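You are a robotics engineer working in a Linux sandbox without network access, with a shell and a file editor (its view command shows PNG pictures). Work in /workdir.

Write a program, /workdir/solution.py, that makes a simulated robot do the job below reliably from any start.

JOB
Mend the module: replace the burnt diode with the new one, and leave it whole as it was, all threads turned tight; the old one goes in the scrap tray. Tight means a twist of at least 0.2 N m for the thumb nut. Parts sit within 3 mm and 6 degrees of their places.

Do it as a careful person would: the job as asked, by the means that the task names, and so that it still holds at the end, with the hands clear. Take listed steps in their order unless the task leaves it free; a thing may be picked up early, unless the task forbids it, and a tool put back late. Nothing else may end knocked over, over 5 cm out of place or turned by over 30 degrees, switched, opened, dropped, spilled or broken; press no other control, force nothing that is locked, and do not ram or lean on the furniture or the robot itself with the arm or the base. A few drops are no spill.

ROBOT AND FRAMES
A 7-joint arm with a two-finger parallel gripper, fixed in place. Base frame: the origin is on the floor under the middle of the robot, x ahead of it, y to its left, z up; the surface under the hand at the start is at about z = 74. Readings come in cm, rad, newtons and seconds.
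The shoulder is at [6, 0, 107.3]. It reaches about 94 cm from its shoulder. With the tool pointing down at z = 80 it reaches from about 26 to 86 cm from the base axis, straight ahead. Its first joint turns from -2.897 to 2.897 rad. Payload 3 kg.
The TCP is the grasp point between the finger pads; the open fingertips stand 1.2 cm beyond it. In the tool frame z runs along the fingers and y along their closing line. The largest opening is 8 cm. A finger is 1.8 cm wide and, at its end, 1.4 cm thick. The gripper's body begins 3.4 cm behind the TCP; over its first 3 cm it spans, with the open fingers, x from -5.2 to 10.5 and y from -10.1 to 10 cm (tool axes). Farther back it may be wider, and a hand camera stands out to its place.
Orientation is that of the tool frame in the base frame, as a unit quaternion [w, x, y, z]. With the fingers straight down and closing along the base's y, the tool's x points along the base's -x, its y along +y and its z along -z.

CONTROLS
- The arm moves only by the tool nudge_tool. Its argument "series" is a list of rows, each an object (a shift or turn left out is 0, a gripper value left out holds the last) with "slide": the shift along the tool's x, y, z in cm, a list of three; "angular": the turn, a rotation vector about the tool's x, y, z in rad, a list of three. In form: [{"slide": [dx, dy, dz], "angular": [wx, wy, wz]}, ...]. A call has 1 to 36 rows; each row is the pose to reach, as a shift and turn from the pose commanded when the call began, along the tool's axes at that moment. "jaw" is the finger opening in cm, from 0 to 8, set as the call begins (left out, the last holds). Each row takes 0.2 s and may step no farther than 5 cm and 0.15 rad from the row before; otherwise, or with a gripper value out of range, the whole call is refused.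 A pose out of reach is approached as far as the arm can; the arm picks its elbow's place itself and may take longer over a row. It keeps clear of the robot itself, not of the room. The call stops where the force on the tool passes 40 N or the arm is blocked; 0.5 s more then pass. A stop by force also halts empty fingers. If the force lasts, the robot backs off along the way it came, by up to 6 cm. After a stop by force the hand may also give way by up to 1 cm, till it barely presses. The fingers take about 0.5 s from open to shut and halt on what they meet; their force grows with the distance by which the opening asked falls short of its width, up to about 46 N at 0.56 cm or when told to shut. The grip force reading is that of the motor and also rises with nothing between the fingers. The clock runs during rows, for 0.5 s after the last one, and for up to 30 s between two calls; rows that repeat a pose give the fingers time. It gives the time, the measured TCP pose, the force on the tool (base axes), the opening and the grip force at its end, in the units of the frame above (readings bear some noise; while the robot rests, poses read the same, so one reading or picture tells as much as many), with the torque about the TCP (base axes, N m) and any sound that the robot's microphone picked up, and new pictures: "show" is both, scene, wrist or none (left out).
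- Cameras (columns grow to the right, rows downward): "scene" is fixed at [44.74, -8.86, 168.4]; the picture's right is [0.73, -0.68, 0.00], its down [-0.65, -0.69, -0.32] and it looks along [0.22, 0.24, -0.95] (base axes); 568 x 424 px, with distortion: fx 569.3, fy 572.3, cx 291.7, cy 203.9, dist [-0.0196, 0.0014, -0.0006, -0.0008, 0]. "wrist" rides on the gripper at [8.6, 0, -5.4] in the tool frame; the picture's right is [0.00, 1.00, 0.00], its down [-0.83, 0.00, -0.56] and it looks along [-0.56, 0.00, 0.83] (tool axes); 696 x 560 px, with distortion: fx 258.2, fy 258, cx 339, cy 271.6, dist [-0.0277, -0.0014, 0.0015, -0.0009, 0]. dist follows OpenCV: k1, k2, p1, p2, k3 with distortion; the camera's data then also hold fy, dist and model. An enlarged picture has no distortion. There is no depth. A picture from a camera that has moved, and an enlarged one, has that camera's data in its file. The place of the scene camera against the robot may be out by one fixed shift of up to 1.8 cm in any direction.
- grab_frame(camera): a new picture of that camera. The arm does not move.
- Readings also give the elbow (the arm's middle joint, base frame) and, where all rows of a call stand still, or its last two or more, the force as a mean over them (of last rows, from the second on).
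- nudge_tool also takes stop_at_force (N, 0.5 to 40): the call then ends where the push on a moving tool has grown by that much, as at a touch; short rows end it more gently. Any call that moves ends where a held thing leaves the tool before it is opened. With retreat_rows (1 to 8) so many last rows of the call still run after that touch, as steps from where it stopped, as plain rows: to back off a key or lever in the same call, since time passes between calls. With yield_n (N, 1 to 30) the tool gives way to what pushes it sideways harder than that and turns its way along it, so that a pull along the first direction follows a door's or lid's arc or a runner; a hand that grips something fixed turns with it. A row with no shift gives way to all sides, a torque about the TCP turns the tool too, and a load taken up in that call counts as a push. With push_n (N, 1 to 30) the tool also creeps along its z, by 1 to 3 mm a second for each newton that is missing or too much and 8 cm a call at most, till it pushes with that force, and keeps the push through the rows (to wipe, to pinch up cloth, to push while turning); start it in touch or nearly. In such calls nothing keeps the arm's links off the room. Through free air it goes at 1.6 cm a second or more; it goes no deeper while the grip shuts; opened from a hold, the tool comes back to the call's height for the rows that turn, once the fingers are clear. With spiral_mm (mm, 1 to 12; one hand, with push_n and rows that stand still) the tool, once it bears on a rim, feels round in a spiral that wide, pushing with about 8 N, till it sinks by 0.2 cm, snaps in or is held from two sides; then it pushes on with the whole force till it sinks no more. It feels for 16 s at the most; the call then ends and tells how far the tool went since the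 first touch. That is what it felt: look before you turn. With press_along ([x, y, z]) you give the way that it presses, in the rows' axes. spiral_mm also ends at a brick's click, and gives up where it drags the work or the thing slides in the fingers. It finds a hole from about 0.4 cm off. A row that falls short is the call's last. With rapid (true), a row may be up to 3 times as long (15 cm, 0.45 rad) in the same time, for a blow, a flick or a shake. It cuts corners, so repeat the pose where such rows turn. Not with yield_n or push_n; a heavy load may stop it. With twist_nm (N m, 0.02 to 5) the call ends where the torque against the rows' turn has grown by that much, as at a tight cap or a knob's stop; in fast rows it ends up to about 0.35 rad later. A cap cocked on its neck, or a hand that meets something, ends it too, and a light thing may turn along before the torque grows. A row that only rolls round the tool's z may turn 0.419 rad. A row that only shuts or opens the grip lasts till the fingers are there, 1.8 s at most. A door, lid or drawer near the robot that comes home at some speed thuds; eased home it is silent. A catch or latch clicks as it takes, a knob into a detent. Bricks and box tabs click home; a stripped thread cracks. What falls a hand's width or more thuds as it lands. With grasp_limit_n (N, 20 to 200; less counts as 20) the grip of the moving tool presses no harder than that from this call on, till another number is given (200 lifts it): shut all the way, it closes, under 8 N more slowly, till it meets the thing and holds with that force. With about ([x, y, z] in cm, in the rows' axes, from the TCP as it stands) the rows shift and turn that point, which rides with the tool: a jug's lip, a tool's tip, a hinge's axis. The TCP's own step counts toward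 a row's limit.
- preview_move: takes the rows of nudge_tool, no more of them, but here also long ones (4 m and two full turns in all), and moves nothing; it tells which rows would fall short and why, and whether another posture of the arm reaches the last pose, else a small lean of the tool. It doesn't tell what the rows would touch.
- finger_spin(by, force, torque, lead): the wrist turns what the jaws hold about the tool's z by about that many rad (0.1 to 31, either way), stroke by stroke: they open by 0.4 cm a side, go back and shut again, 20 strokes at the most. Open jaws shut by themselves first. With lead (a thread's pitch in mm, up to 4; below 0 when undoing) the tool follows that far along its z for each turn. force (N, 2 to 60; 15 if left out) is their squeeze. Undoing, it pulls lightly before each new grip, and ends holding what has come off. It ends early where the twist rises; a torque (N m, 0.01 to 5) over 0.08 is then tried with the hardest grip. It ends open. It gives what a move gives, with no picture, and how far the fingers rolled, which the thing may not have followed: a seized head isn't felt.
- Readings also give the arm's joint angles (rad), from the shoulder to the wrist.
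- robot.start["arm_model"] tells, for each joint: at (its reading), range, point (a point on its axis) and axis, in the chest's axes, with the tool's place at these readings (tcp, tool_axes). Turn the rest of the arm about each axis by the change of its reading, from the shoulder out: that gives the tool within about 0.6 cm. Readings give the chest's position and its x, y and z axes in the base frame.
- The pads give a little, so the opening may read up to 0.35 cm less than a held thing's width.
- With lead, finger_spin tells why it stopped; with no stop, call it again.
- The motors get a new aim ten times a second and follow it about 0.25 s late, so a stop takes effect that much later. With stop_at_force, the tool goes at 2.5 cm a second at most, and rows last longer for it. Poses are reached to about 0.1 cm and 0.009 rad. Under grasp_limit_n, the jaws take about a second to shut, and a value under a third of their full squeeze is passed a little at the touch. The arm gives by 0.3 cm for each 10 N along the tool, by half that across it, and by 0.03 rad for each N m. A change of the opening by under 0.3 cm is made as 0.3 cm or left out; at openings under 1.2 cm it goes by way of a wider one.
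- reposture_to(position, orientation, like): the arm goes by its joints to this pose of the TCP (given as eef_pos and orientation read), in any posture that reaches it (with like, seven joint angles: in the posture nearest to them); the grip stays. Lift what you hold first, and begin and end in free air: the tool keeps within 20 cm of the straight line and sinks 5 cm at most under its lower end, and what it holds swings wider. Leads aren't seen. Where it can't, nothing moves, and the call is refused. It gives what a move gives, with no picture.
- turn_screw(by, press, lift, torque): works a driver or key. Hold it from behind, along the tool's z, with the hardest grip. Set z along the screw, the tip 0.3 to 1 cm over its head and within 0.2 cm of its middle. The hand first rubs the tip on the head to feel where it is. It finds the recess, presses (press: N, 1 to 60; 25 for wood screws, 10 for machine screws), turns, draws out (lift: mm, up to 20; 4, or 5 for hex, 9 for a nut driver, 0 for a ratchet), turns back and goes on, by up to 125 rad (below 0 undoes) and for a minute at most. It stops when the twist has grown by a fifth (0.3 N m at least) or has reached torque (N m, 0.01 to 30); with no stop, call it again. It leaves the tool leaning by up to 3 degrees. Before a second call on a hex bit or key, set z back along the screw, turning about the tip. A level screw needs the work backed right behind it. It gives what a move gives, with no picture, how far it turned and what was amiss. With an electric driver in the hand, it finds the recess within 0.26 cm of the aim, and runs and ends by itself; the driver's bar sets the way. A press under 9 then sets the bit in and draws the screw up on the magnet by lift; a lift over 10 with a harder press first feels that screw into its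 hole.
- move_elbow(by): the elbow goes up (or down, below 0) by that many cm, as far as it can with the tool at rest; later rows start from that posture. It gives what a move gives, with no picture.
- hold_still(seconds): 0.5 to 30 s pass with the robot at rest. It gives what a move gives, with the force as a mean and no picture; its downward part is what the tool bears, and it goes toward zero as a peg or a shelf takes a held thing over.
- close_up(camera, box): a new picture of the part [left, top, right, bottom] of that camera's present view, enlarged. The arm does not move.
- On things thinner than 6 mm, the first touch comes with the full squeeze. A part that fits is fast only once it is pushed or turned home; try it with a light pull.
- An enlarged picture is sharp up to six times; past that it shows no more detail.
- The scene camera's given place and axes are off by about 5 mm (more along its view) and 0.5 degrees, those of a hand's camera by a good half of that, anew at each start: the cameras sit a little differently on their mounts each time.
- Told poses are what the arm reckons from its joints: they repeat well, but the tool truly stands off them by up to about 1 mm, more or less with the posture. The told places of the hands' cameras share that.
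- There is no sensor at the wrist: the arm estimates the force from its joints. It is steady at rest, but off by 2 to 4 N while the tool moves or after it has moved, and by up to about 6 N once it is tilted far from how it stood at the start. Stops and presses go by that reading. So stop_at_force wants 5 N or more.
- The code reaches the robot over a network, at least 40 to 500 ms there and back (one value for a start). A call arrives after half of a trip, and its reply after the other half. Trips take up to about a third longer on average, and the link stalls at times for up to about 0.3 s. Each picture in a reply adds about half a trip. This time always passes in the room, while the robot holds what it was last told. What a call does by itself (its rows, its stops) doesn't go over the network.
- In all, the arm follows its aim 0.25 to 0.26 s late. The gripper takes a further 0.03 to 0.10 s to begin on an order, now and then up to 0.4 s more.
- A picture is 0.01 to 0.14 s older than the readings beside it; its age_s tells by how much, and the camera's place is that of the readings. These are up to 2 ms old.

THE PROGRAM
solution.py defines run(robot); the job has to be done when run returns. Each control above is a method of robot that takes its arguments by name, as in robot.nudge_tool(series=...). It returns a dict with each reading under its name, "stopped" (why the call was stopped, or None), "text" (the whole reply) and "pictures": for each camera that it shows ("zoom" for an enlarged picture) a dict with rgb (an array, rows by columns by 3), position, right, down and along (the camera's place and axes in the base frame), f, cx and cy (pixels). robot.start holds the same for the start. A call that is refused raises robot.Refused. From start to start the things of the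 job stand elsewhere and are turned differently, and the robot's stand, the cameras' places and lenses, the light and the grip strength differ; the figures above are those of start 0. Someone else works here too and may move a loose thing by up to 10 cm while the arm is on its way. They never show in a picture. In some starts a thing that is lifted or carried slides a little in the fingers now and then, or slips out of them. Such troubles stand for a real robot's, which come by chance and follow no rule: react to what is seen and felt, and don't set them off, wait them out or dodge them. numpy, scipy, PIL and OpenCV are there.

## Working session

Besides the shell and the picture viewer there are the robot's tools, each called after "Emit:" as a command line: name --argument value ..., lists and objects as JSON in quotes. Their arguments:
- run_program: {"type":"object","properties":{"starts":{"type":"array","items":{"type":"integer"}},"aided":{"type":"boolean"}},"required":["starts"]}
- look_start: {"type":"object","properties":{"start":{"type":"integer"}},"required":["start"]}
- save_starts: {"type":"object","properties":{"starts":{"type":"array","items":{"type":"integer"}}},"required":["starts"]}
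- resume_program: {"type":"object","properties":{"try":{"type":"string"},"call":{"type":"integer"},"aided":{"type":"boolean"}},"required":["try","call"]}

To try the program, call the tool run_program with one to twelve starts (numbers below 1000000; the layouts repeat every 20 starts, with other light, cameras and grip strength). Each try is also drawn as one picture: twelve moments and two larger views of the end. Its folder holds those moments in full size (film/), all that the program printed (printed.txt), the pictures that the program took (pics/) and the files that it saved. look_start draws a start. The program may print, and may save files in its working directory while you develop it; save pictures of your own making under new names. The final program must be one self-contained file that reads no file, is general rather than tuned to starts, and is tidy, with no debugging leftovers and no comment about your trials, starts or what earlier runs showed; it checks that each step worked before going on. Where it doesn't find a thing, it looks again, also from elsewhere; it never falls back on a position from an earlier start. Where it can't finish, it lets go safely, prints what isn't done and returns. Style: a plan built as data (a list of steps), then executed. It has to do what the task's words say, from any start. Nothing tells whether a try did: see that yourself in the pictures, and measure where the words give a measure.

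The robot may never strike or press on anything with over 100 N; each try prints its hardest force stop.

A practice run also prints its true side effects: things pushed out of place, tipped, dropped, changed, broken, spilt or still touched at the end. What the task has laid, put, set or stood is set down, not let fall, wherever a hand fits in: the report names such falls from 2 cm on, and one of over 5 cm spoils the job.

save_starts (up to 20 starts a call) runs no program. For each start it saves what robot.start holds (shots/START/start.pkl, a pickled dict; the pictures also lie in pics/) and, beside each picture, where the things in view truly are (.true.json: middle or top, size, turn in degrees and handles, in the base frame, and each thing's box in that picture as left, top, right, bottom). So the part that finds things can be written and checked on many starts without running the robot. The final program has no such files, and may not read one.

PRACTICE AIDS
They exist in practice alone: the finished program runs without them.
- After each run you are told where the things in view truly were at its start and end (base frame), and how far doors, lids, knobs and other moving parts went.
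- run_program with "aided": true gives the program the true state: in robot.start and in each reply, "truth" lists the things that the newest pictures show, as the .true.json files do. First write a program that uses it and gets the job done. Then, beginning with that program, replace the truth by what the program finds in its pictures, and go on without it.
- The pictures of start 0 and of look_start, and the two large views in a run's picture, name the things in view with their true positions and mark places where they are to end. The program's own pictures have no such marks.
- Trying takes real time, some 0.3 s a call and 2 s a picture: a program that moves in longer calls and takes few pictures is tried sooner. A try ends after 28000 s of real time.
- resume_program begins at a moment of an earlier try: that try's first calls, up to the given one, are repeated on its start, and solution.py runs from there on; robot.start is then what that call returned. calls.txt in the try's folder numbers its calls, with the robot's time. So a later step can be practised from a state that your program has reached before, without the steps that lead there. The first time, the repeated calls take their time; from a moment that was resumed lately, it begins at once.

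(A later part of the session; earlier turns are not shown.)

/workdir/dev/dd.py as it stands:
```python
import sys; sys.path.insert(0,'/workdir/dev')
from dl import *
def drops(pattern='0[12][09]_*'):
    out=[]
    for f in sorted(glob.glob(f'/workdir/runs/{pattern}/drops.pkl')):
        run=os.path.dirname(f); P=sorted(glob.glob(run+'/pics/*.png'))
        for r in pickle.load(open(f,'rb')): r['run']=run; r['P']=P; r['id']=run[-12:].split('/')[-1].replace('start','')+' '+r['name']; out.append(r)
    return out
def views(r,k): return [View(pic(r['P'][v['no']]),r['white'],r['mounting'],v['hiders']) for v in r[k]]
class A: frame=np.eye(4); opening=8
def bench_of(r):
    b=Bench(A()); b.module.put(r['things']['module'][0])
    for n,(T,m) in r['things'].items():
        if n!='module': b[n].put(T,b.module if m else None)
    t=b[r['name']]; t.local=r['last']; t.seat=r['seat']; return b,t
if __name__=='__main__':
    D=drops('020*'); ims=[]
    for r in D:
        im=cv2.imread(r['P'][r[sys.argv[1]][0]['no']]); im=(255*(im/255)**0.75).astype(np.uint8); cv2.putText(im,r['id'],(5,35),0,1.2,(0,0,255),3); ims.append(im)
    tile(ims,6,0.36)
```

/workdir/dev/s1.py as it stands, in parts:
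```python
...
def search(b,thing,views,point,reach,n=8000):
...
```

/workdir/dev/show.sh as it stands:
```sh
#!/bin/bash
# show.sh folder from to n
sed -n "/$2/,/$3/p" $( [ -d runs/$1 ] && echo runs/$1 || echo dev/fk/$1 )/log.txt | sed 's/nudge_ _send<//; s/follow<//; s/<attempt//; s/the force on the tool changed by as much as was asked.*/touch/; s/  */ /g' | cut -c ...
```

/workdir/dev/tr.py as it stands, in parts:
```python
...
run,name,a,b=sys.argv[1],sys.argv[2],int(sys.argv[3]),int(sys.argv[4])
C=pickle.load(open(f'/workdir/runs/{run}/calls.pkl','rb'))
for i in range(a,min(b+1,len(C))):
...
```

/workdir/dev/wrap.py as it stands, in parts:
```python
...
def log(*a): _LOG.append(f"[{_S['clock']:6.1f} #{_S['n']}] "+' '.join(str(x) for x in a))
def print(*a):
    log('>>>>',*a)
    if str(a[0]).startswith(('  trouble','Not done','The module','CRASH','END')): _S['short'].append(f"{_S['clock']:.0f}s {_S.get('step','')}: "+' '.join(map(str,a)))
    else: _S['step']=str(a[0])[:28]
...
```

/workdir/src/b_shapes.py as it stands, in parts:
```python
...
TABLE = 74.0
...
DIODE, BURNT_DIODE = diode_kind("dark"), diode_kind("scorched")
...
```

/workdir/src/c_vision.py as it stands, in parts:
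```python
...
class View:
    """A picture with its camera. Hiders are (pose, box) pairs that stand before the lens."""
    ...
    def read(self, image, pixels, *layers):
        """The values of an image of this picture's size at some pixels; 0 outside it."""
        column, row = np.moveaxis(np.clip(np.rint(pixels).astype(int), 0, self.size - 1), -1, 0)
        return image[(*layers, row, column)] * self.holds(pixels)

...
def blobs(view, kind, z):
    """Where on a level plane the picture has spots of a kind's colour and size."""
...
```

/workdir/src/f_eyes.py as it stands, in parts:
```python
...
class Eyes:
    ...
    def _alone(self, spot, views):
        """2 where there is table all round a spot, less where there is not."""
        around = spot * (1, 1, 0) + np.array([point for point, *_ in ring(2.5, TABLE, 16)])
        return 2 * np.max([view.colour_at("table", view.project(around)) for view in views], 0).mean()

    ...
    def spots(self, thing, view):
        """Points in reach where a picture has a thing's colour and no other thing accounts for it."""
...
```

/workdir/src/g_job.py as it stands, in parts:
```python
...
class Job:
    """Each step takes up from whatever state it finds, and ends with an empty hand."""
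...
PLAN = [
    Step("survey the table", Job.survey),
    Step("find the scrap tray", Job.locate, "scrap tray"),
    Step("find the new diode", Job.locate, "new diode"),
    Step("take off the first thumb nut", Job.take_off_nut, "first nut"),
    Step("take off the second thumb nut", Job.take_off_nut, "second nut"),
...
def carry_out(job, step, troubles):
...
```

```bash
cd /workdir; dev/show.sh 021_start107 "survey" "take off the first" 200 200 | grep -E "put|fit|colours" | head -70; cat dev/pv.py
```

```text
[ 0.0 #2] colours _module_in<find_module<survey [2] 0.84 [ 60.87 19.43 74. -0. -0. -93.17]
[ 0.0 #2] colours _module_in<find_module<survey [2] 0.86 [ 60.57 19.99 74. -0. -0. -91.65]
[ 0.0 #2] colours _module_in<find_module<survey [2] 0.85 [ 60.69 19.91 74. -0. -0. -92.83]
[ 0.0 #2] colours _module_in<find_module<survey [3] 0.99 [ 61.46 19.27 74. -0. -0. -91.79]
[ 0.0 #2] colours _module_in<find_module<survey [3] 0.99 [61.41 19.26 74. 0. 0. 87.88]
[ 0.0 #2] colours _module_in<find_module<survey [3] 0.98 [ 61.42 19.14 74. -0. -0. -91.67]
[ 0.0 #2] colours _module_in<find_module<survey [3] 0.40 [ 89.29 23.97 74. 0. 0. -82.72]
[ 0.0 #2] put module _set_module<find_module<survey [ 61.46 19.27 74. -0. -0. -91.79] err [ 0.26 -0.13 0.05] yaw 0.2 tilt 0
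[ 3.7 #4] colours find_module<survey<survey [4] 0.93 [ 61.06 19.29 74. -0. -0. -91.95]
[ 3.7 #4] put module _set_module<find_module<survey [ 61.06 19.29 74. -0. -0. -91.95] err [-0.14 -0.11 0.05] yaw 0.0 tilt 0
[ 22.1 #18] put module survey<survey [ 61.14 19.49 74. -0. -0. -91.79] err [-0.06 0.09 0.05] yaw 0.2 tilt 0
[ 22.1 #18] colours map_table<survey<survey [5, 7, 9, 11] 0.65 [ 79.06 17.4 74. 0. 0. -85.21]
[ 22.1 #18] put leaflet map_table<survey<survey [ 79.06 17.4 74. 0. 0. -85.21] err [ 0.48 0.21 -0.05] yaw -1.2 tilt 0
[ 22.1 #18] colours spot_large<map_table<survey [5] 0.81 [ 63.8 -7.31 74. 0. 0. -89.11]
[ 22.1 #18] colours spot_large<map_table<survey [7] 0.52 [ 64.01 -7.26 74. 0. 0. -88.21]
[ 22.1 #18] colours spot_large<map_table<survey [11] 0.82 [63.82 -7.42 74. 0. 0. 89.06]
[ 22.1 #18] put scrap tray spot_large<map_table<survey [63.82 -7.42 74. 0. 0. 89.06] err [ 0.02 -0.22 0. ] yaw 179.1 tilt 0
[ 22.1 #18] colours spot_large<map_table<survey [7] 0.68 [65.75 43.35 74. 0. 0. 89.72]
[ 22.1 #18] colours spot_large<map_table<survey [9] 0.68 [ 65.85 43.49 74. 0. 0. -89.74]
[ 22.1 #18] colours spot_large<map_table<survey [11] 0.84 [ 65.76 42.9 74. 0. 0. -88.99]
[ 22.1 #18] put holder spot_large<map_table<survey [ 65.76 42.9 74. 0. 0. -88.99] err [-0.04 0.1 0. ] yaw 1.0 tilt 0
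[ 38.7 #26] fit _identify<find<locate pic [16, 17] share 0.38 change [-0.02 -0.04 -0.04 1.23 -0.34 1.87] 0.1s
[ 38.7 #26] fit _identify<find<locate pic [16, 17] share 0.35 change [ 0.02 0.05 -0.05 -1.52 3.01 1. ] 0.1s
[ 38.7 #26] fit _identify<find<locate pic [16, 17] share 0.37 change [-0.28 0.02 -0.25 0.48 -2.56 2.04] 0.1s
[ 38.7 #26] fit _identify<find<locate pic [16, 17] share 0.36 change [ 0.09 -0.05 -0.12 -1.25 -3.83 -0.1 ] 0.1s
[ 55.8 #34] fit _identify<find<locate pic [20, 21] share 0.41 change [ 0.19 -0.28 0.24 -4.8 21.68 2.61] 0.1s
[ 55.8 #34] fit _identify<find<locate pic [20, 21] share 0.22 change [ 0.14 -0. 0. -0. 0. -20.21] 0.1s
[ 55.8 #34] fit _identify<find<locate pic [20, 21] share 0.43 change [ 0.02 -0.01 0.03 -9.66 -0.29 0.59] 0.1s
[ 55.8 #34] fit _identify<find<locate pic [20, 21] share 0.39 change [-0.13 0.29 -0.47 2.37 1.37 7.09] 0.1s
[ 55.8 #34] fit _identify<find<locate pic [20, 21] share 0.26 change [ 0.22 -0.24 0.13 -7.27 -18.01 -10.7 ] 0.1s
[ 64.6 #38] fit _identify<find<locate pic [22, 23] share 0.38 change [-0.07 0.08 -0.23 7.1 5.03 -4.12] 0.1s
[ 64.6 #38] fit _identify<find<locate pic [22, 23] share 0.28 change [ 0.21 -0.11 0.05 1.73 26.21 10.26] 0.1s
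[ 64.6 #38] fit _identify<find<locate pic [22, 23] share 0.32 change [-0.2 -0.03 0.1 -0.27 9.94 -4.06] 0.1s
[ 64.6 #38] fit _identify<find<locate pic [22, 23] share 0.45 change [ 0.17 0.01 0.06 -0.3 -3.91 -7.45] 0.1s
[ 83.1 #46] fit _identify<find<locate pic [26, 27] share 0.37 change [ 0.01 0.12 -0.02 3.87 3.97 0.97] 0.1s
[ 83.1 #46] fit _identify<find<locate pic [26, 27] share 0.30 change [ 0.12 0.04 -0.25 3.3 1.52 -1.15] 0.1s
[ 83.1 #46] fit _identify<find<locate pic [26, 27] share 0.28 change [0.04 0.07 0. 0. 0. 0.5 ] 0.1s
[ 83.1 #46] fit _identify<find<locate pic [26, 27] share 0.38 change [ 0.02 -0.24 0.21 0.95 1.11 -19.03] 0.1s
[ 83.1 #46] fit _identify<find<locate pic [26, 27] share 0.34 change [ 0.05 -0.27 0.01 -0.88 -1.9 -18.51] 0.1s
[ 91.9 #50] fit _identify<find<locate pic [28, 29] share 0.31 change [-0.02 0.16 -0.13 -4.8 5.93 -8.05] 0.1s
[ 91.9 #50] fit _identify<find<locate pic [28, 29] share 0.39 change [-0.21 -0.01 -0.16 1.93 11.61 1.74] 0.1s
[ 91.9 #50] fit _identify<find<locate pic [28, 29] share 0.29 change [ -0.09 0.02 0.06 -8.51 -15.79 4.58] 0.1s
[ 91.9 #50] fit _identify<find<locate pic [28, 29] share 0.27 change [-0.17 0.01 -0.14 4.49 10.26 2.26] 0.1s
[ 99.8 #54] fit _identify<find<locate pic [30, 31] share 0.42 change [ 0.13 0.16 -0.21 0.24 1.81 0.51] 0.1s
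[ 99.8 #54] fit _identify<find<locate pic [30, 31] share 0.44 change [ 0.14 0.12 -0.21 0.67 4.34 0.62] 0.1s
[ 99.8 #54] fit _identify<find<locate pic [30, 31] share 0.40 change [ 0.15 -0.12 -0.24 4.16 3.28 4.48] 0.1s
[ 99.8 #54] fit _identify<find<locate pic [30, 31] share 0.40 change [ 0.12 0.01 -0.22 -1.71 0.26 -0.78] 0.1s
[ 118.1 #63] fit _identify<find<locate pic [35, 36] share 0.39 change [-0.09 -0.15 0.04 4.97 0.35 5.38] 0.1s
[ 118.1 #63] fit _identify<find<locate pic [35, 36] share 0.27 change [-0.08 0.14 0. 0. 0. -7.85] 0.1s
[ 118.1 #63] fit _identify<find<locate pic [35, 36] share 0.33 change [ 0.11 -0. -0.2 -5.37 -8.24 -0.66] 0.1s
[ 118.1 #63] fit _identify<find<locate pic [35, 36] share 0.37 change [ 0.09 -0.02 -0.16 -0.05 0.24 -6.47] 0.1s
[ 118.1 #63] fit _identify<find<locate pic [35, 36] share 0.29 change [ 0.02 0.04 -0.19 -4.59 -7.33 -2.22] 0.1s
[ 126.2 #67] fit _identify<find<locate pic [37, 38] share 0.49 change [ 0.07 0.11 -0.1 -1.02 0.16 2.48] 0.1s
[ 126.2 #67] fit _identify<find<locate pic [37, 38] share 0.54 change [ 0.07 0.09 -0.05 -2.69 1.03 -0.21] 0.1s
[ 126.2 #67] fit _identify<find<locate pic [37, 38] share 0.41 change [-0.01 0.09 0.05 -6.35 0.46 -5.81] 0.1s
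[ 126.2 #67] fit _identify<find<locate pic [37, 38] share 0.33 change [-0.04 0.13 -0.16 1.43 12.46 3.61] 0.1s
[ 126.2 #67] put new diode note<_identify<find [ 78.18 20.68 82.23 -60.08 -90.57 -101.56] 
"""pv.py run cols scale n n n : tile the numbered pictures of a run"""
import sys; sys.path.insert(0,'/workdir/dev')
from dl import *
def pics(run): return sorted(glob.glob(f'/workdir/runs/{run}/pics/*.png'))
if __name__=='__main__':
    ims=[]
    for a in sys.argv[4:]:
        run,n=(a.split(':') if ':' in a else (sys.argv[1],a)); f=pics(run)[int(n)]; im=cv2.imread(f); im=(255*(im/255)**0.75).astype(np.uint8)
        cv2.putText(im,f'{run[4:]}:{n}',(5,25),0,0.8,(0,0,255),2); ims.append(im)
    tile(ims,int(sys.argv[2]),float(sys.argv[3]))
```

```bash
cd /workdir; python dev/pv.py 021_start107 3 0.6 2 7 9 14 26 37
```

```text
(no output)
```

View /workdir/dev/t.png

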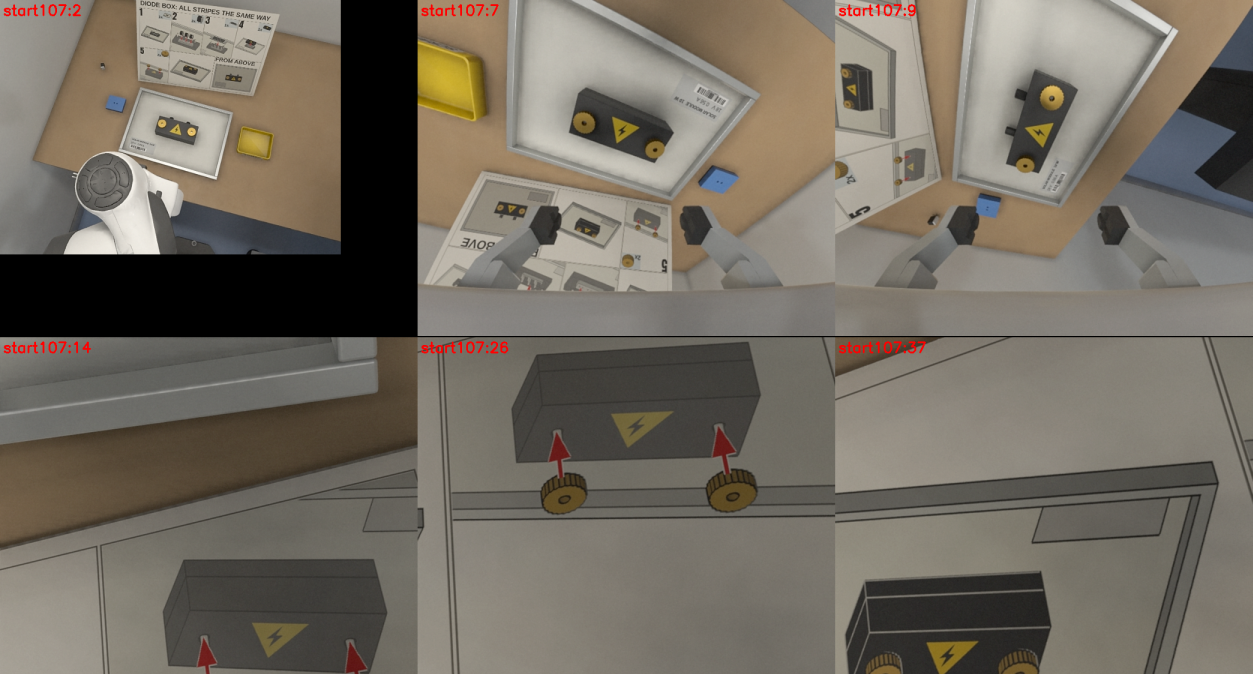

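```bash
cd /workdir; export OMP_NUM_THREADS=1 OPENBLAS_NUM_THREADS=1; cat dev/dl.py; cat > dev/rp.py <<'E'
"""replay a recorded run: job=replay(run,ncalls)"""
import sys; sys.path.insert(0,'/workdir/dev')
import dl
from dl import *
class Stop(BaseException): pass
class Replay:
    class Refused(Exception): pass
    def __init__(s,run,upto):
        s.calls=pickle.load(open(f'/workdir/runs/{run}/calls.pkl','rb')); s.P=sorted(glob.glob(f'/workdir/runs/{run}/pics/*.png')); s.n=0; s.upto=upto
        s.start=s.full(s.calls[0][2])
    def full(s,rep):
        return {**rep,'pictures':{c:{**p,'rgb':cv2.imread(s.P[p['no']])[...,::-1].copy()} for c,p in rep.get('pictures',{}).items()}}
    def __getattr__(s,name):
        def call(**kw):
            if s.n>=s.upto: raise Stop
            s.n+=1; nm,_,rep=s.calls[s.n]; assert nm==name,(s.n,nm,name); return s.full(rep)
        return call
def replay(run,upto):
    r=Replay(run,upto); job=Job(r); job.robot=r
    try:
        for step in PLAN: carry_out(job,step,(Trouble,))
    except Stop: pass
    return job
E
cat > dev/q4.py <<'E'
from rp import *
j=replay('021_start107',18); b=j.bench; d=b['new diode']; print(d.local[:3,3])
for v in b.overviews:
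    print([np.round(s,1) for s in blobs(v,DIODE,TABLE)]); print('   ',[(np.round(s,1),round(j.eyes._alone(s,b.overviews),2)) for s in j.eyes.spots(d,v)])
v=View(j.robot.start['pictures']['scene'],j.eyes.white['scene']); print([np.round(s,1) for s in blobs(v,DIODE,TABLE)]); print(j.eyes.spots(d,v))
E
python dev/q4.py
```

```text
import sys, glob, json, pickle, os, time
import numpy as np, cv2
np.set_printoptions(precision=3, suppress=True, linewidth=200)
def source(upto='z'):
    return ''.join(open(f).read() for f in sorted(glob.glob('/workdir/src/*.py')) if os.path.basename(f)[0]<=upto)
exec(compile(source(),'src','exec'),globals())
def pic(path):
    path=path[:-4] if path.endswith('.png') else path
    d=json.load(open(path+'.json')); d['rgb']=cv2.imread(path+'.png')[...,::-1].copy(); return d
def overlay(view,items,hiders=(),k=1):
    im=np.clip(255*(view.rgb/255)**0.7,0,255).astype(np.uint8)[...,::-1].copy()
    if k!=1: im=cv2.resize(im,None,fx=k,fy=k,interpolation=cv2.INTER_CUBIC)
    for shape,T in items:
        s=EdgeScan(view,shape,inverse(view.camera)@T,0.1,hiders)
        if not len(s.points): continue
        m,w=s.nearest(np.zeros(len(s.points)),0.025)
        for p,ww in zip(s.start,w):
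            cv2.circle(im,tuple(np.rint(((p+.5)*k-.5)*8).astype(int).tolist()),9,(0,255,0) if ww>0.12 else (0,0,255),-1,cv2.LINE_AA,3)
    return im
def tile(ims,cols,sc=1,out='/workdir/dev/t.png'):
    H=max(i.shape[0] for i in ims); W=max(i.shape[1] for i in ims); rows=(len(ims)+cols-1)//cols
    M=np.zeros((rows*H,cols*W,3),np.uint8)
    for k,i in enumerate(ims): M[k//cols*H:k//cols*H+i.shape[0],k%cols*W:k%cols*W+i.shape[1]]=i
    cv2.imwrite(out,cv2.resize(M,None,fx=sc,fy=sc,interpolation=cv2.INTER_AREA))
def tp(x,y,yaw,z=74): return shift(x,y,z)@spin(np.radians(yaw))
def fit_dims(make,p0,obs,rounds=(0.15,0.08,0.04,0.025,0.025),hiders=()):
    """obs: list of (view, pose); make(**p)->Shape"""
    keys=list(p0); p=np.array([p0[k] for k in keys],float)
    mk=lambda p: make(**dict(zip(keys,p)))
    for w in rounds:
      for it in range(2):
        sh=mk(p); A=np.eye(len(p))*1.0; b=np.zeros(len(p)); fs=[]
        ds=[]
        for k in range(len(p)):
            e=np.eye(len(p))[k]*1e-5; ds.append((mk(p+e).points-sh.points)/1e-5)
        for v,T in obs:
            L=inverse(v.camera)@T; s=EdgeScan(v,sh,L,4*w,hiders)
            if not len(s.points): continue
            idx=[np.flatnonzero((sh.points==q).all(1))[0] for q in s.points]
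            m,wt=s.nearest(np.zeros(len(idx)),w); fs.append((wt>.12).mean())
            J=np.column_stack([((v.pixels(placed(L,s.points+1e-3*d[idx]))-s.start)*s.across).sum(1)*1e3 for d in ds])
            W=J.T*wt/max(w*s.scale,1)**2; A+=W@J; b+=W@m
        p+=np.linalg.solve(A,b)
    print({k:round(float(x),3) for k,x in zip(keys,p)},np.array(fs))
    return mk(p)
[77.464 31.413 74.   ]
[array([50.1, 19.8, 74. ]), array([81.4, 32.6, 74. ]), array([ 38.1, -16.5,  74. ]), array([ 38.4, -33. ,  74. ])]
    [(array([50.9, 20.5, 76.5]), np.float32(-1.36)), (array([76.8, 31.6, 78.9]), np.float32(0.95)), (array([ 39.6, -13.2,  75.9]), np.float32(0.94)), (array([ 39.8, -28.5,  75.9]), np.float32(0.98))]
[array([65.2, 41.5, 74. ]), array([82.3, 33.8, 74. ])]
    [(array([64.3, 39.6, 75.9]), np.float32(0.87)), (array([76.7, 30.4, 78.9]), np.float32(0.87))]
[array([80.7, 36.2, 74. ]), array([65.6, 40.7, 74. ]), array([98.2, 57.8, 74. ]), array([-4.4, 25.8, 74. ]), array([79.4, 54.6, 74. ])]
    [(array([77.5, 31.4, 78.9]), np.float32(0.99)), (array([65.3, 36.2, 77.9]), np.float32(-0.5)), (array([78.2, 51.4, 75.9]), np.float32(1.72))]
[array([65.8, 40.1, 74. ]), array([37.9, 33.1, 74. ]), array([ 38.8, -21.1,  74. ]), array([ 43.1, -59.2,  74. ])]
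    [(array([66.1, 38.8, 75.9]), np.float32(0.12)), (array([40.3, 32.2, 75.9]), np.float32(1.0)), (array([ 41. , -17.9,  75.9]), np.float32(1.24))]
[array([102. ,  65.2,  74. ]), array([105.9,  45.3,  74. ]), array([107.3,  31.9,  74. ]), array([108.4,  22. ,  74. ]), array([108.8,  18.6,  74. ]), array([110.2,   5.5,  74. ]), array([109.8,   8.6,  74. ]), array([111.2,  -4.6,  74. ]), array([100.4,  27.4,  74. ]), array([97.4, 37.3, 74. ]), array([99.6, 25.6, 74. ]), array([99.9, 23.4, 74. ]), array([101.3,  12.9,  74. ]), array([103.3,   1.5,  74. ]), array([103.1,  -0.6,  74. ]), array([89.3, 40.2, 74. ]), array([79.8, 52.8, 74. ]), array([64.8, 41.7, 74. ]), array([47.4, 27.2, 74. ])]
[array([79.017, 52.075, 75.9  ]), array([63.851, 40.682, 77.5  ]), array([47.18 , 26.943, 75.9  ])]
```

```bash
cd /workdir; export OMP_NUM_THREADS=1 OPENBLAS_NUM_THREADS=1; cat dev/s4.py; grep -h -B4 "note<_identify" runs/021_*/log.txt | grep -E "share|put" | sed 's/change.*//; s/fit _identify<find<locate//' | awk '/share/{printf "%s ",$NF; next}{print " | " $0}' | cut -c1-210
```

```text
from dd import *
from s1 import err
def one(r):
    b,t=bench_of(r); e=Eyes.__new__(Eyes); e.bench=b; e.module=b.module; t0=time.process_time(); p=t.middle*(1,1,0)+75*UP
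    G=e._guesses(t,views(r,'mid'),p,10); s=r['id'][:12].ljust(13)+' '.join('%.2f:%.1f'%(sc,err(r,t.kind,T)[0]) for T,sc in G)
    near=[T for T,sc in G if err(r,t.kind,T)[0]<1.5]
    t1=time.process_time()
    if near:
        got=[]; import builtins
        ok=e._identify(t,views(r,'close'),near[0]); s+=f" -> {ok} "+'d%.2f t%.1f'%err(r,t.kind,t.frame)+(' MOUNT' if t.base else '')
        for V in views(r,'close'): im=overlay(V,[(t.kind.shape,t.frame)],e.hiders(t))
        if ok:
            s+=' sh %.2f lk %.2f'%(fit_pose(views(r,'close'),t.kind.shape,t.frame,(.01,0,0,0,0,0),e.hiders(t))[1],likeness([Clues(v,b.standing(t)) for v in views(r,'close')],t.kind.shape,t.frame[None],0.1)[0])
            try: g=b.plan_grip(t); s+=f' grip w{g.width} o{g.opening:.1f} lean {lean_of(g.tool):.2f} y{g.tool[2,1]:.2f} c{g.cost:.1f}'
            except Trouble: s+=' NOGRIP'
            r['found']=t.frame
    return s+f' {t1-t0:.0f}+{time.process_time()-t1:.0f}s',r.get('found')
if __name__=='__main__':
    import multiprocessing as mp
    cv2.setNumThreads(0)
    D=drops('020*')+[r for r in drops('019*') if r['name']!='lid' or r['id'][4]=='0'][:int(sys.argv[1])]
    with mp.Pool(2) as p: R=p.map(one,D)
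    for s,_ in R: print(s)
    pickle.dump([f for _,f in R],open('found.pkl','wb'))
0.96 0.80 0.77 0.69  | [  39.4 #26]   put new diode note<_identify<find  [  70.35   41.1    74.      0.      0.   -134.84] err [-0.15 -0.    0.05] yaw 0.2 tilt 0
0.78 0.73 0.65 0.66  | [ 334.6 #146]   put burnt diode note<_identify<find  [  63.28  -17.16   75.     40.76 -101.71 -101.71] err [-0.06  0.01  0.  ] yaw -1.3 tilt 90
0.75 0.57 0.62 0.43  | [ 410.5 #184]   put heat sink note<_identify<find  [ 44.49  25.24  73.89   0.43  -0.09 -83.55] err [-0.11  0.03 -0.11] yaw -0.5 tilt 0
0.86 0.72 0.68 0.62  | [  41.1 #26]   put new diode note<_identify<find  [  1.01  63.26  74.     0.    -0.   -70.04] err [ 0.11 -0.04  0.05] yaw 1.0 tilt 0
0.44 0.39 0.73 0.73  | [ 344.1 #147]   put burnt diode note<_identify<find  [ 50.19  39.93  75.    70.04 -68.09 -68.09] err [ 0.04 -0.01  0.  ] yaw 0.6 tilt 90
0.81 0.70 0.62 0.66  | [  42.0 #26]   put new diode note<_identify<find  [ 17.42  71.78  74.     0.    -0.   -33.29] err [0.02 0.08 0.05] yaw -0.3 tilt 0
0.84 0.77 0.52 0.35  | [ 359.4 #145]   put burnt diode note<_identify<find  [ 57.89  39.95  75.   -68.92  69.85 -69.85] err [0.14 0.04 0.  ] yaw 1.2 tilt 90
0.31 0.31 0.40 0.55  | [ 645.0 #286]   put second nut note<_identify<find  [ 55.79  33.49  76.4   37.99  80.91 109.93] err [ 6.43 12.36 75.72] yaw 37.0 tilt 174
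0.87 0.78 0.71 0.72  | [  48.7 #30]   put new diode note<_identify<find  [ 29.69  72.47  74.     0.     0.   158.01] err [-0.01 -0.03  0.05] yaw -1.0 tilt 0
0.79 0.64 0.63 0.51  | [ 356.2 #151]   put burnt diode note<_identify<find  [ 60.56  29.36  75.05  69.05 -68.39 -68.43] err [0.01 0.03 0.06] yaw -1.0 tilt 90
0.84 0.75 0.70 0.66  | [  45.7 #26]   put new diode note<_identify<find  [  20.76   83.47   74.     -0.      0.   -158.62] err [ 0.06 -0.03  0.05] yaw 1.4 tilt 0
0.84 0.79 0.61 0.40  | [ 374.6 #146]   put burnt diode note<_identify<find  [ 61.49  43.45  75.   -69.66  68.7  -68.7 ] err [ 0.04 -0.03  0.  ] yaw -0.2 tilt 90
0.83 0.75 0.72 0.67  | [  44.9 #26]   put new diode note<_identify<find  [ 30.3   81.11  74.02   0.6    0.39 116.97] err [0.02 0.01 0.07] yaw -0.0 tilt 0
0.82 0.54 0.47 0.52  | [ 313.8 #125]   put heat sink note<_identify<find  [24.48 62.93 75.47 13.78  3.78 81.49] err [ 0.09  0.05 -0.05] yaw -179.7 tilt 13
0.77 0.72 0.66 0.62  | [ 394.4 #164]   put burnt diode note<_identify<find  [ 57.14  40.12  75.06  70.16 -69.13 -68.13] err [-0.01  0.    0.05] yaw -0.0 tilt 90
0.66 0.75 0.69 0.69  | [  41.8 #26]   put new diode note<_identify<find  [ 24.33  80.47  74.07  -0.49  -1.88 156.1 ] err [0.12 0.04 0.12] yaw -0.9 tilt 0
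0.88 0.80 0.70 0.74  | [ 351.4 #147]   put burnt diode note<_identify<find  [ 64.63  39.98  74.41   2.26  -1.12 -89.82] err [ 0.08 -0.04 -0.04] yaw 0.2 tilt 1
0.49 0.54 0.41 0.33  | [ 126.2 #67]   put new diode note<_identify<find  [  78.18   20.68   82.23  -60.08  -90.57 -101.56] 
0.98 0.77 0.68 0.73  | [ 425.7 #187]   put burnt diode note<_identify<find  [  63.78   -7.52   74.4     0.     -0.   -135.94] err [-0.02  0.08  0.05] yaw 0.1 tilt 0
0.53 0.56 0.50 0.50  | [ 450.6 #199]   put new diode note<_identify<find  [  78.96   23.98   81.97   49.44 -103.71   87.44] err [18.01  0.25  5.27] yaw -79.2 tilt 0
```

```bash
cd /workdir/dev; export OMP_NUM_THREADS=1 OPENBLAS_NUM_THREADS=1; python s4.py 30 | sed 's/ [-0-9.]*:[0-9.]* [-0-9.]*:[0-9.]* [-0-9.]*:[0-9.]* ->/ ->/' | cut -c1-120; cd ..;  dev/show.sh 021_start100 "put the heat sink back" "put the lid back" 14 200 | grep -E "fit|put"
```

```text
020_1 heat s 0.65:0.2 -> True d0.07 t0.0 sh 0.67 lk 0.58 grip w1.2 o2.5 lean 0.00 y-0.00 c2.8 3+2s
020_10 lid   0.79:0.1 -> True d0.12 t0.6 sh 0.95 lk 0.87 grip w5.6 o6.9 lean 0.03 y-0.00 c0.6 2+2s
020_10 heat  0.68:0.2 -> True d0.26 t2.0 sh 0.87 lk 0.71 grip w3.0 o4.3 lean 0.05 y-0.04 c2.7 3+2s
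020_11 lid   0.83:0.2 -> True d0.20 t0.2 sh 0.93 lk 0.78 grip w5.6 o6.9 lean 0.02 y0.00 c0.6 1+2s
020_11 heat  0.64:0.3 -> True d0.16 t0.0 sh 0.76 lk 0.69 grip w1.2 o2.5 lean 0.00 y-0.00 c2.3 3+2s
020_13 heat  0.61:0.4 -> True d2.11 t15.0 sh 0.55 lk 0.55 grip w1.2 o2.5 lean 0.26 y-0.26 c2.9 3+2s
020_2 lid    0.82:0.1 -> True d0.06 t0.3 sh 0.87 lk 0.82 grip w5.6 o6.9 lean 0.01 y0.01 c0.7 2+2s
020_2 heat s 0.86:0.2 -> True d0.11 t0.0 sh 0.85 lk 0.85 grip w3.0 o4.3 lean 0.00 y-0.00 c1.5 3+2s
020_2 burnt  0.61:0.1 -> True d0.12 t1.9 sh 0.88 lk 0.64 grip w2.7 o3.9 lean 0.05 y0.05 c3.8 2+4s
020_2 sound  0.74:0.1 -> True d0.09 t0.0 sh 0.81 lk 0.82 grip w1.8 o3.6 lean 0.01 y0.01 c4.5 2+4s
020_2 other  0.36:2.7 -> True d0.11 t0.0 sh 0.66 lk 0.42 grip w2.7 o4.0 lean 0.00 y-0.00 c2.8 2+2s
020_2 new di 0.77:0.1 -> True d0.18 t0.0 sh 0.88 lk 0.86 grip w1.8 o3.1 lean 0.00 y0.00 c1.0 2+2s
020_3 heat s 0.76:0.1 -> True d0.11 t0.5 sh 0.82 lk 0.79 NOGRIP 3+3s
020_3 burnt  0.71:0.2 -> True d0.12 t0.0 sh 0.88 lk 0.71 grip w1.8 o3.0 lean 0.03 y-0.03 c4.6 2+4s
020_3 sound  0.44:0.2 -> True d0.19 t1.7 sh 0.93 lk 0.54 grip w1.8 o3.1 lean 0.01 y0.01 c2.1 3+3s
020_3 other  0.71:0.1 -> True d0.09 t0.0 sh 0.85 lk 0.77 grip w1.2 o2.4 lean 0.09 y0.01 c3.0 3+4s
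020_3 new di 0.48:0.1 -> True d0.12 t1.1 sh 0.90 lk 0.52 grip w1.8 o3.3 lean 0.15 y0.14 c7.7 3+4s
020_4 lid    0.66:0.2 -> True d0.05 t0.2 sh 0.93 lk 0.77 grip w5.6 o6.9 lean 0.25 y-0.25 c2.7 2+2s
020_6 lid    0.64:0.1 -> True d0.07 t0.2 sh 0.88 lk 0.73 grip w5.6 o7.8 lean 0.44 y-0.39 c3.7 2+2s
020_7 lid    0.67:0.1 -> True d0.09 t0.2 sh 0.87 lk 0.71 grip w5.6 o6.9 lean 0.40 y0.39 c4.1 2+2s
020_9 lid    0.56:0.3 -> True d0.09 t0.1 sh 0.91 lk 0.77 grip w5.6 o6.9 lean 0.02 y0.01 c0.6 2+2s
019_0 first  0.65:0.1 -> True d0.07 t0.0 MOUNT sh 0.32 lk 0.50 grip w2.62 o3.9 lean 0.00 y0.00 c0.5 2+2s
019_0 second 0.59:0.1 -> True d0.06 t0.0 sh 0.80 lk 0.63 grip w2.62 o3.9 lean 0.00 y0.00 c0.6 1+2s
019_0 lid    0.48:0.1 -> True d0.10 t0.0 MOUNT sh 0.79 lk 0.43 grip w5.6 o6.9 lean 0.00 y0.00 c0.6 2+2s
019_1 first  0.65:0.1 -> True d0.09 t0.0 sh 0.88 lk 0.72 grip w2.62 o3.9 lean 0.00 y0.00 c0.5 2+2s
019_1 second 0.61:0.1 -> True d0.07 t0.0 sh 0.79 lk 0.66 grip w2.62 o3.9 lean 0.00 y-0.00 c0.5 2+2s
019_10 first 0.62:0.2 -> True d0.14 t0.0 MOUNT sh 0.47 lk 0.57 grip w2.62 o3.9 lean 0.00 y0.00 c0.5 2+2s
019_10 secon 0.61:0.1 -> True d0.14 t0.0 sh 0.82 lk 0.60 grip w2.62 o3.9 lean 0.00 y0.00 c0.5 2+2s
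019_11 first 0.55:0.1 -> True d0.09 t0.9 sh 0.74 lk 0.62 grip w2.62 o3.9 lean 0.02 y0.02 c0.9 2+2s
019_11 secon 0.58:0.0 -> True d0.11 t0.0 sh 0.84 lk 0.59 grip w2.62 o3.9 lean 0.00 y-0.00 c0.5 2+2s
019_13 first 0.68:0.0 -> True d0.05 t0.0 MOUNT sh 0.75 lk 0.66 grip w2.62 o3.9 lean 0.00 y0.00 c0.5 3+2s
019_13 secon 0.59:0.0 -> True d0.07 t0.0 sh 0.76 lk 0.65 grip w2.62 o3.9 lean 0.00 y-0.00 c0.5 2+2s
019_2 first  0.65:0.1 -> True d0.06 t0.0 MOUNT sh 0.30 lk 0.53 grip w2.62 o3.9 lean 0.00 y0.00 c0.5 2+2s
019_2 second 0.62:0.2 -> True d0.15 t0.0 sh 0.73 lk 0.66 grip w2.62 o3.9 lean 0.00 y-0.00 c0.5 1+2s
019_3 first  0.66:0.2 -> True d0.04 t0.0 MOUNT sh 0.36 lk 0.50 grip w2.62 o3.9 lean 0.00 y0.00 c0.5 2+2s
019_3 second 0.63:0.2 -> True d0.18 t0.0 sh 0.83 lk 0.69 grip w2.62 o3.9 lean 0.00 y-0.00 c0.5 2+2s
019_4 first  0.66:0.1 -> True d0.15 t0.0 sh 0.77 lk 0.59 grip w2.62 o3.9 lean 0.00 y-0.00 c1.2 2+2s
019_4 second 0.58:0.2 -> True d0.13 t0.0 sh 0.90 lk 0.62 grip w2.62 o3.9 lean 0.06 y0.06 c1.2 2+2s
019_6 first  0.65:0.1 -> True d0.08 t0.0 MOUNT sh 0.33 lk 0.52 grip w2.62 o3.9 lean 0.00 y0.00 c0.5 2+2s
019_6 second 0.44:0.1 -> True d0.09 t0.1 sh 0.92 lk 0.50 grip w2.62 o3.9 lean 0.09 y-0.02 c1.5 2+2s
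019_7 first  0.65:0.0 -> True d0.05 t0.0 MOUNT sh 0.76 lk 0.65 grip w2.62 o3.9 lean 0.00 y0.00 c0.5 3+2s
019_7 second 0.64:0.1 -> True d0.10 t0.0 sh 0.84 lk 0.72 grip w2.62 o3.9 lean 0.00 y0.00 c0.7 2+2s
019_8 first  0.65:0.1 -> True d0.09 t0.0 MOUNT sh 0.18 lk 0.43 grip w2.62 o3.9 lean 0.00 y0.00 c0.5 2+2s
019_8 second 0.63:0.1 -> True d0.13 t0.0 sh 0.74 lk 0.67 grip w2.62 o3.9 lean 0.00 y-0.00 c0.5 2+2s
019_9 first  0.48:0.1 -> True d0.08 t0.2 sh 0.81 lk 0.62 grip w2.62 o3.9 lean 0.05 y-0.03 c0.9 2+2s
019_9 second 0.66:0.1 -> True d0.08 t0.0 sh 0.78 lk 0.69 grip w2.62 o3.9 lean 0.00 y-0.00 c0.6 2+2s
[ 376.4 #168] >>>> put the heat sink back
[ 380.2 #170] fit inspect<bring<seat pic [43] share 0.86 change [ 0.03 0. 0. 0. 0. -0.03] 0.1s
[ 380.2 #170] put module inspect<bring<seat [ 62.74 9.96 74. 0. 0. -83.59] err [-0.06 -0.04 0.05] yaw -0.6 tilt 0
[ 383.0 #172] fit fit_simplest<_fit_loose<check pic [44] share 0.12 change [ 0.57 -0.72 0. 0. 0. -0.23] 0.1s
[ 401.6 #180] fit _identify<find<locate pic [47, 48] share 0.39 change [-0.35 -0.18 -0.17 -0.76 4.57 0.4 ] 0.1s
[ 401.6 #180] fit _identify<find<locate pic [47, 48] share 0.43 change [ 0.27 0.02 0. 0. -0. -0.92] 0.1s
[ 401.6 #180] fit _identify<find<locate pic [47, 48] share 0.24 change [ 0.19 -0. -0.24 -1.05 -2.97 -0.12] 0.1s
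[ 401.6 #180] fit _identify<find<locate pic [47, 48] share 0.44 change [-0.19 -0.16 -0.38 -4.65 -3.47 1.31] 0.1s
```

```bash
cd /workdir; dev/show.sh 021_start100 "take off the heat sink" "look at the diodes" 40 200 | grep -E "put heat|feel|set_jaw" ; dev/show.sh 021_start100 "put the heat sink back" "put the lid back" 32 200 | grep -vE "fit _id"; python dev/pv.py 021_start100 3 0.55 44 45 46 47 48 49
```

```text
[ 270.6 #112] feel 13 {'stop_at_force': 6.0} [62.85 9.96 79.26] F [0.7, -0.3, -0.1] w 4.25 0.0 q7 -1.248
[ 271.8 #113] set_jaw<seize 2 {'jaw': 0} [62.81 9.99 79.26] F [0.7, 0.6, 0.7] w 2.92 38.2 q7 -1.248
[ 271.8 #113] put heat sink seize<pick<put_aside hand [ 62.81 9.98 77.8 -0. 0. -83.35] err [ 0.01 -0.02 -0. ] yaw -0.4 tilt 0
[ 277.8 #116] put heat sink check_in_hand<hover<set_down hand [ 44.88 16.09 77.04 0.2 0.22 -83.6 ] err [-0.12 -0.01 0.04] yaw -0.6 tilt 0
[ 282.2 #118] feel 15 {'stop_at_force': 6.0} [45.18 16.01 75.4 ] F [1.2, -0.6, 0.5] w 2.92 38.1 q7 -0.874 stopped in row 13: touch
[ 282.2 #118] put heat sink leave<set_down<put_aside [ 45.03 16.03 74. 0. 0. -83.56] err [-0.17 -0.07 0. ] yaw -0.6 tilt 0
[ 283.4 #119] set_jaw<let_go 2 {'jaw': np.float64(4.3)} [45.19 16.01 75.4 ] F [1.2, -0.6, 0.9] w 4.33 0.1 q7 -0.874
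[ 376.4 #168] >>>> put the heat sink back
[ 380.2 #169] travel 15 {'jaw': 8.0} [62.71 9.96 85.97] F [0.7, -0.5, 0.1] w 7.98 0.0 q7 -1.325
[ 380.2 #170] fit inspect<bring<seat pic [43] share 0.86 change [ 0.03 0. 0. 0. 0. -0.03] 0.1s
[ 380.2 #170] put module inspect<bring<seat [ 62.74 9.96 74. 0. 0. -83.59] err [-0.06 -0.04 0.05] yaw -0.6 tilt 0
[ 383.0 #171] travel 10 {'jaw': np.float64(6.3)} [45. 16.02 79.51] F [0.7, 0.4, 0.3] w 6.28 0.1 q7 -1.011
[ 383.0 #172] fit fit_simplest<_fit_loose<check pic [44] share 0.12 change [ 0.57 -0.72 0. 0. 0. -0.23] 0.1s
[ 387.2 #173] travel 17 {'jaw': 8.0} [45.05 15.95 89.13] F [1.1, -1.0, 0.3] w 7.98 0.2 q7 0.576
[ 390.7 #175] travel 14 {'jaw': 8.0} [45.08 16. 89.15] F [0.8, -0.6, -0.5] w 7.98 0.0 q7 -0.923
[ 398.1 #177] travel 14 {'jaw': 8.0} [50.19 16.69 86.3 ] F [0.6, -0.8, 0.3] w 7.98 0.1 q7 0.644
[ 401.6 #179] travel 14 {'jaw': 8.0} [50.16 16.71 86.33] F [0.5, 0.5, 0.3] w 7.98 0.0 q7 -0.81
[ 407.0 #181] travel 13 {'jaw': 8.0} [44.13 22.25 84.49] F [1.6, 0.2, 0.2] w 7.98 0.1 q7 0.648
[ 410.5 #183] travel 14 {'jaw': 8.0} [44.13 22.3 84.49] F [-0.1, 1.4, 0.6] w 7.98 0.2 q7 -0.803
[ 410.5 #184] put heat sink note<_identify<find [ 44.49 25.24 73.89 0.43 -0.09 -83.55] err [-0.11 0.03 -0.11] yaw -0.5 tilt 0
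[ 414.7 #185] travel 7 {'jaw': np.float64(6.3)} [44.42 25.2 79.58] F [0.4, -0.1, -0.2] w 6.28 0.2 q7 -0.841
[ 414.7 #186] fit fit_simplest<_fit_loose<check pic [51] share 0.82 change [ 0.01 0.08 0. -0. -0. -0.19] 0.1s
[ 414.7 #186] put heat sink check<pick<bring [ 44.51 25.31 73.89 0.43 -0.1 -83.73] err [-0.1 0.11 -0.11] yaw -0.7 tilt 0
[ 415.9 #187] travel 2 {'jaw': np.float64(4.3)} [44.48 25.25 79.59] F [1.1, 0.3, 0.0] w 4.28 0.1 q7 -0.833
[ 416.9 #188] move 2 {} [44.48 25.25 79.59] F [1.2, 0.4, 0.0] w 4.28 0.1 q7 -0.833
[ 420.1 #189] feel 13 {'stop_at_force': 6.0} [44.55 25.3 75.57] F [0.9, 0.2, 0.6] w 4.28 0.0 q7 -0.759
[ 421.2 #190] set_jaw<seize 2 {'jaw': 0} [44.55 25.3 75.56] F [1.0, 0.1, 1.0] w 2.92 37.2 q7 -0.759
```

View /workdir/dev/t.png

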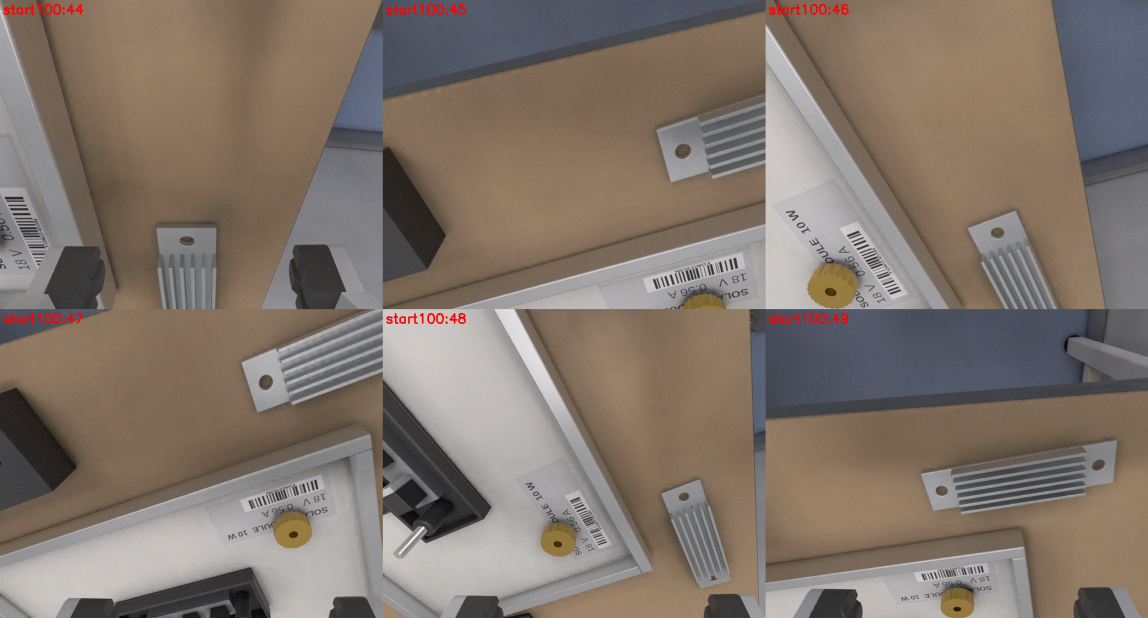

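```bash
cd /workdir; python - <<'E'
import re,glob,numpy as np
out=[]
for f in glob.glob('runs/01[6-9]*/log.txt')+glob.glob('runs/02*/log.txt'):
    L=open(f).read().split('\n')
    for i,l in enumerate(L):
        if 'seize<' in l and ' put ' in l:
            m=re.search(r'F \[(.*?)\]',L[i+1])
            if m: out.append((float(m.group(1).split(',')[2]),l.split('put ')[1][:10],f[5:18]))
out.sort(); print(len(out),out[:8],out[-2:])
E
grep -h "press_down<seat<start_thread" runs/02*/log.txt runs/01[4-9]*/log.txt | wc -l;  grep -h "put .* nut start_thread" runs/02*/log.txt runs/01[4-9]*/log.txt | wc -l; grep -h -B6 "put .* nut start_thread" runs/021*/log.txt | grep -E "check_in_hand<hover<bring hand|put module|press" | head -3; for d in runs/021*; do awk '/screw the/{f=1} f&&/put module/{m=$0} /nut check_in_hand<hover<bring/{n=$0} /press_down<seat<start/{p="PRESS"} /nut start_thread/{sub(/.*err/,"",m); sub(/.*err/,"",n); print substr(m,1,20),substr(n,1,20),p; p=""}' $d/log.txt; done
```

```text
341 [(-4.6, 'second nut', '016_start32/l'), (-4.2, 'lid seize<', '016_start32/l'), (-4.1, 'first nut ', '016_start36/l'), (-3.8, 'lid seize<', '021_start105/'), (-3.5, 'lid seize<', '021_start105/'), (-3.4, 'burnt diod', '021_start105/'), (-3.4, 'heat sink ', '021_start105/'), (-3.3, 'lid seize<', '019_start7/lo')] [(2.9, 'new diode ', '016_start26/l'), (3.1, 'first nut ', '016_start26/l')]
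16
28
[ 496.3 #237]   put second nut check_in_hand<hover<bring hand [  63.32    4.94   81.98    0.26   -0.29 -113.65] err [ 0.02 -0.06  0.03] yaw 148.3 tilt 0
[ 604.9 #278]   put first nut check_in_hand<hover<bring hand [ 62.16  14.82  82.06  -0.06  -0.29 -83.7 ] err [-0.04  0.02  0.11] yaw 151.3 tilt 1
[ 616.0 #272]      nudge_ press_down<seat<start_thread 10 {'push_n': 8, 'spiral_mm': 3, 'press_along': [-0.0044685649562848945, 0.00020811946057033783, 0.9999899942567033]} [29.81 62.42 81.53] F [-1.4, 4.4, 5.8] w 2.5 49.0 q7 -2.332
 [0.02 0.   0.05] ya  [ 0.02 -0.06  0.03] 
 [-0.01 -0.03  0.05]  [-0.04  0.02  0.11] 
 [0.06 0.   0.05] ya  [0.13 0.02 0.11] ya 
 [ 0.1  -0.04  0.05]  [ 0.21 -0.03  0.07] PRESS
 [ 0.09 -0.01  0.05]  [0.05 0.   0.08] ya 
 [ 0.05 -0.    0.05]  [-0.    0.01  0.16] 
 [0.14 0.03 0.05] ya  [ 0.1  -0.03  0.07] 
 [0.12 0.01 0.05] ya  [0.04 0.04 0.01] ya 
 [-0.03  0.15  0.05]  [ 0.07 -0.01 -0.  ] PRESS
 [0.01 0.1  0.05] ya  [ 0.11 -0.02 -0.01] PRESS
 [0.2  0.12 0.05] ya  [0.09 0.   0.06] ya PRESS
 [0.16 0.15 0.05] ya  [0.1  0.08 0.01] ya PRESS
```

```bash
cd /workdir; python - <<'E'
import pickle,glob
for f in sorted(glob.glob('runs/021*/calls.pkl')):
    C=pickle.load(open(f,'rb'))
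    for i,(n,kw,rep) in enumerate(C):
        if kw.get('push_n')==8:
            t=rep['text'].split('chest axes')[-1].split('\n',1)[1:]
            print(f[5:17],i,round(rep['clock']-C[i-1][2]['clock'],1),C[i-1][2]['eef_pos'],rep['eef_pos'],[k for k in rep if k not in C[i-1][2]],(rep['stopped'] or '')[:200], ''.join(t)[:200].replace('\n','|') if not rep['stopped'] else '')
E
```

```text
021_start101 272 17.0 [29.6, 62.52, 81.84] [29.81, 62.42, 81.53] ['mean force', 'the tool went since the first touch']  
021_start102 228 17.2 [40.03, 51.98, 81.85] [39.83, 51.8, 81.21] ['mean force', 'the tool went since the first touch']  
021_start104 217 4.0 [36.42, 58.77, 80.22] [36.49, 58.67, 79.08] ['mean force', 'the tool went since the first touch', 'stopped in row 10'] stopped in row 10: it sank and bears again, or is held from two sides; the commanded pose is now the measured one 
021_start105 203 17.2 [37.73, 57.8, 80.02] [37.78, 57.93, 79.75] ['mean force', 'the tool went since the first touch']  
021_start105 226 2.9 [37.73, 57.98, 80.08] [37.72, 57.92, 78.96] ['mean force', 'the tool went since the first touch', 'stopped in row 10'] stopped in row 10: it sank and bears again, or is held from two sides; the commanded pose is now the measured one 
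021_start105 249 11.2 [41.78, 55.16, 81.87] [41.75, 55.03, 81.49] ['mean force', 'the tool went since the first touch', 'stopped in row 10'] stopped in row 10: it sank and bears again, or is held from two sides; the commanded pose is now the measured one 
021_start105 292 17.1 [33.57, 60.69, 81.8] [33.06, 60.6, 81.48] ['mean force', 'the tool went since the first touch']  
021_start106 231 17.2 [46.66, 53.87, 81.87] [46.44, 53.49, 81.52] ['mean force', 'the tool went since the first touch']  
021_start106 276 17.2 [39.93, 61.31, 81.72] [39.99, 60.99, 81.53] ['mean force', 'the tool went since the first touch']  
```

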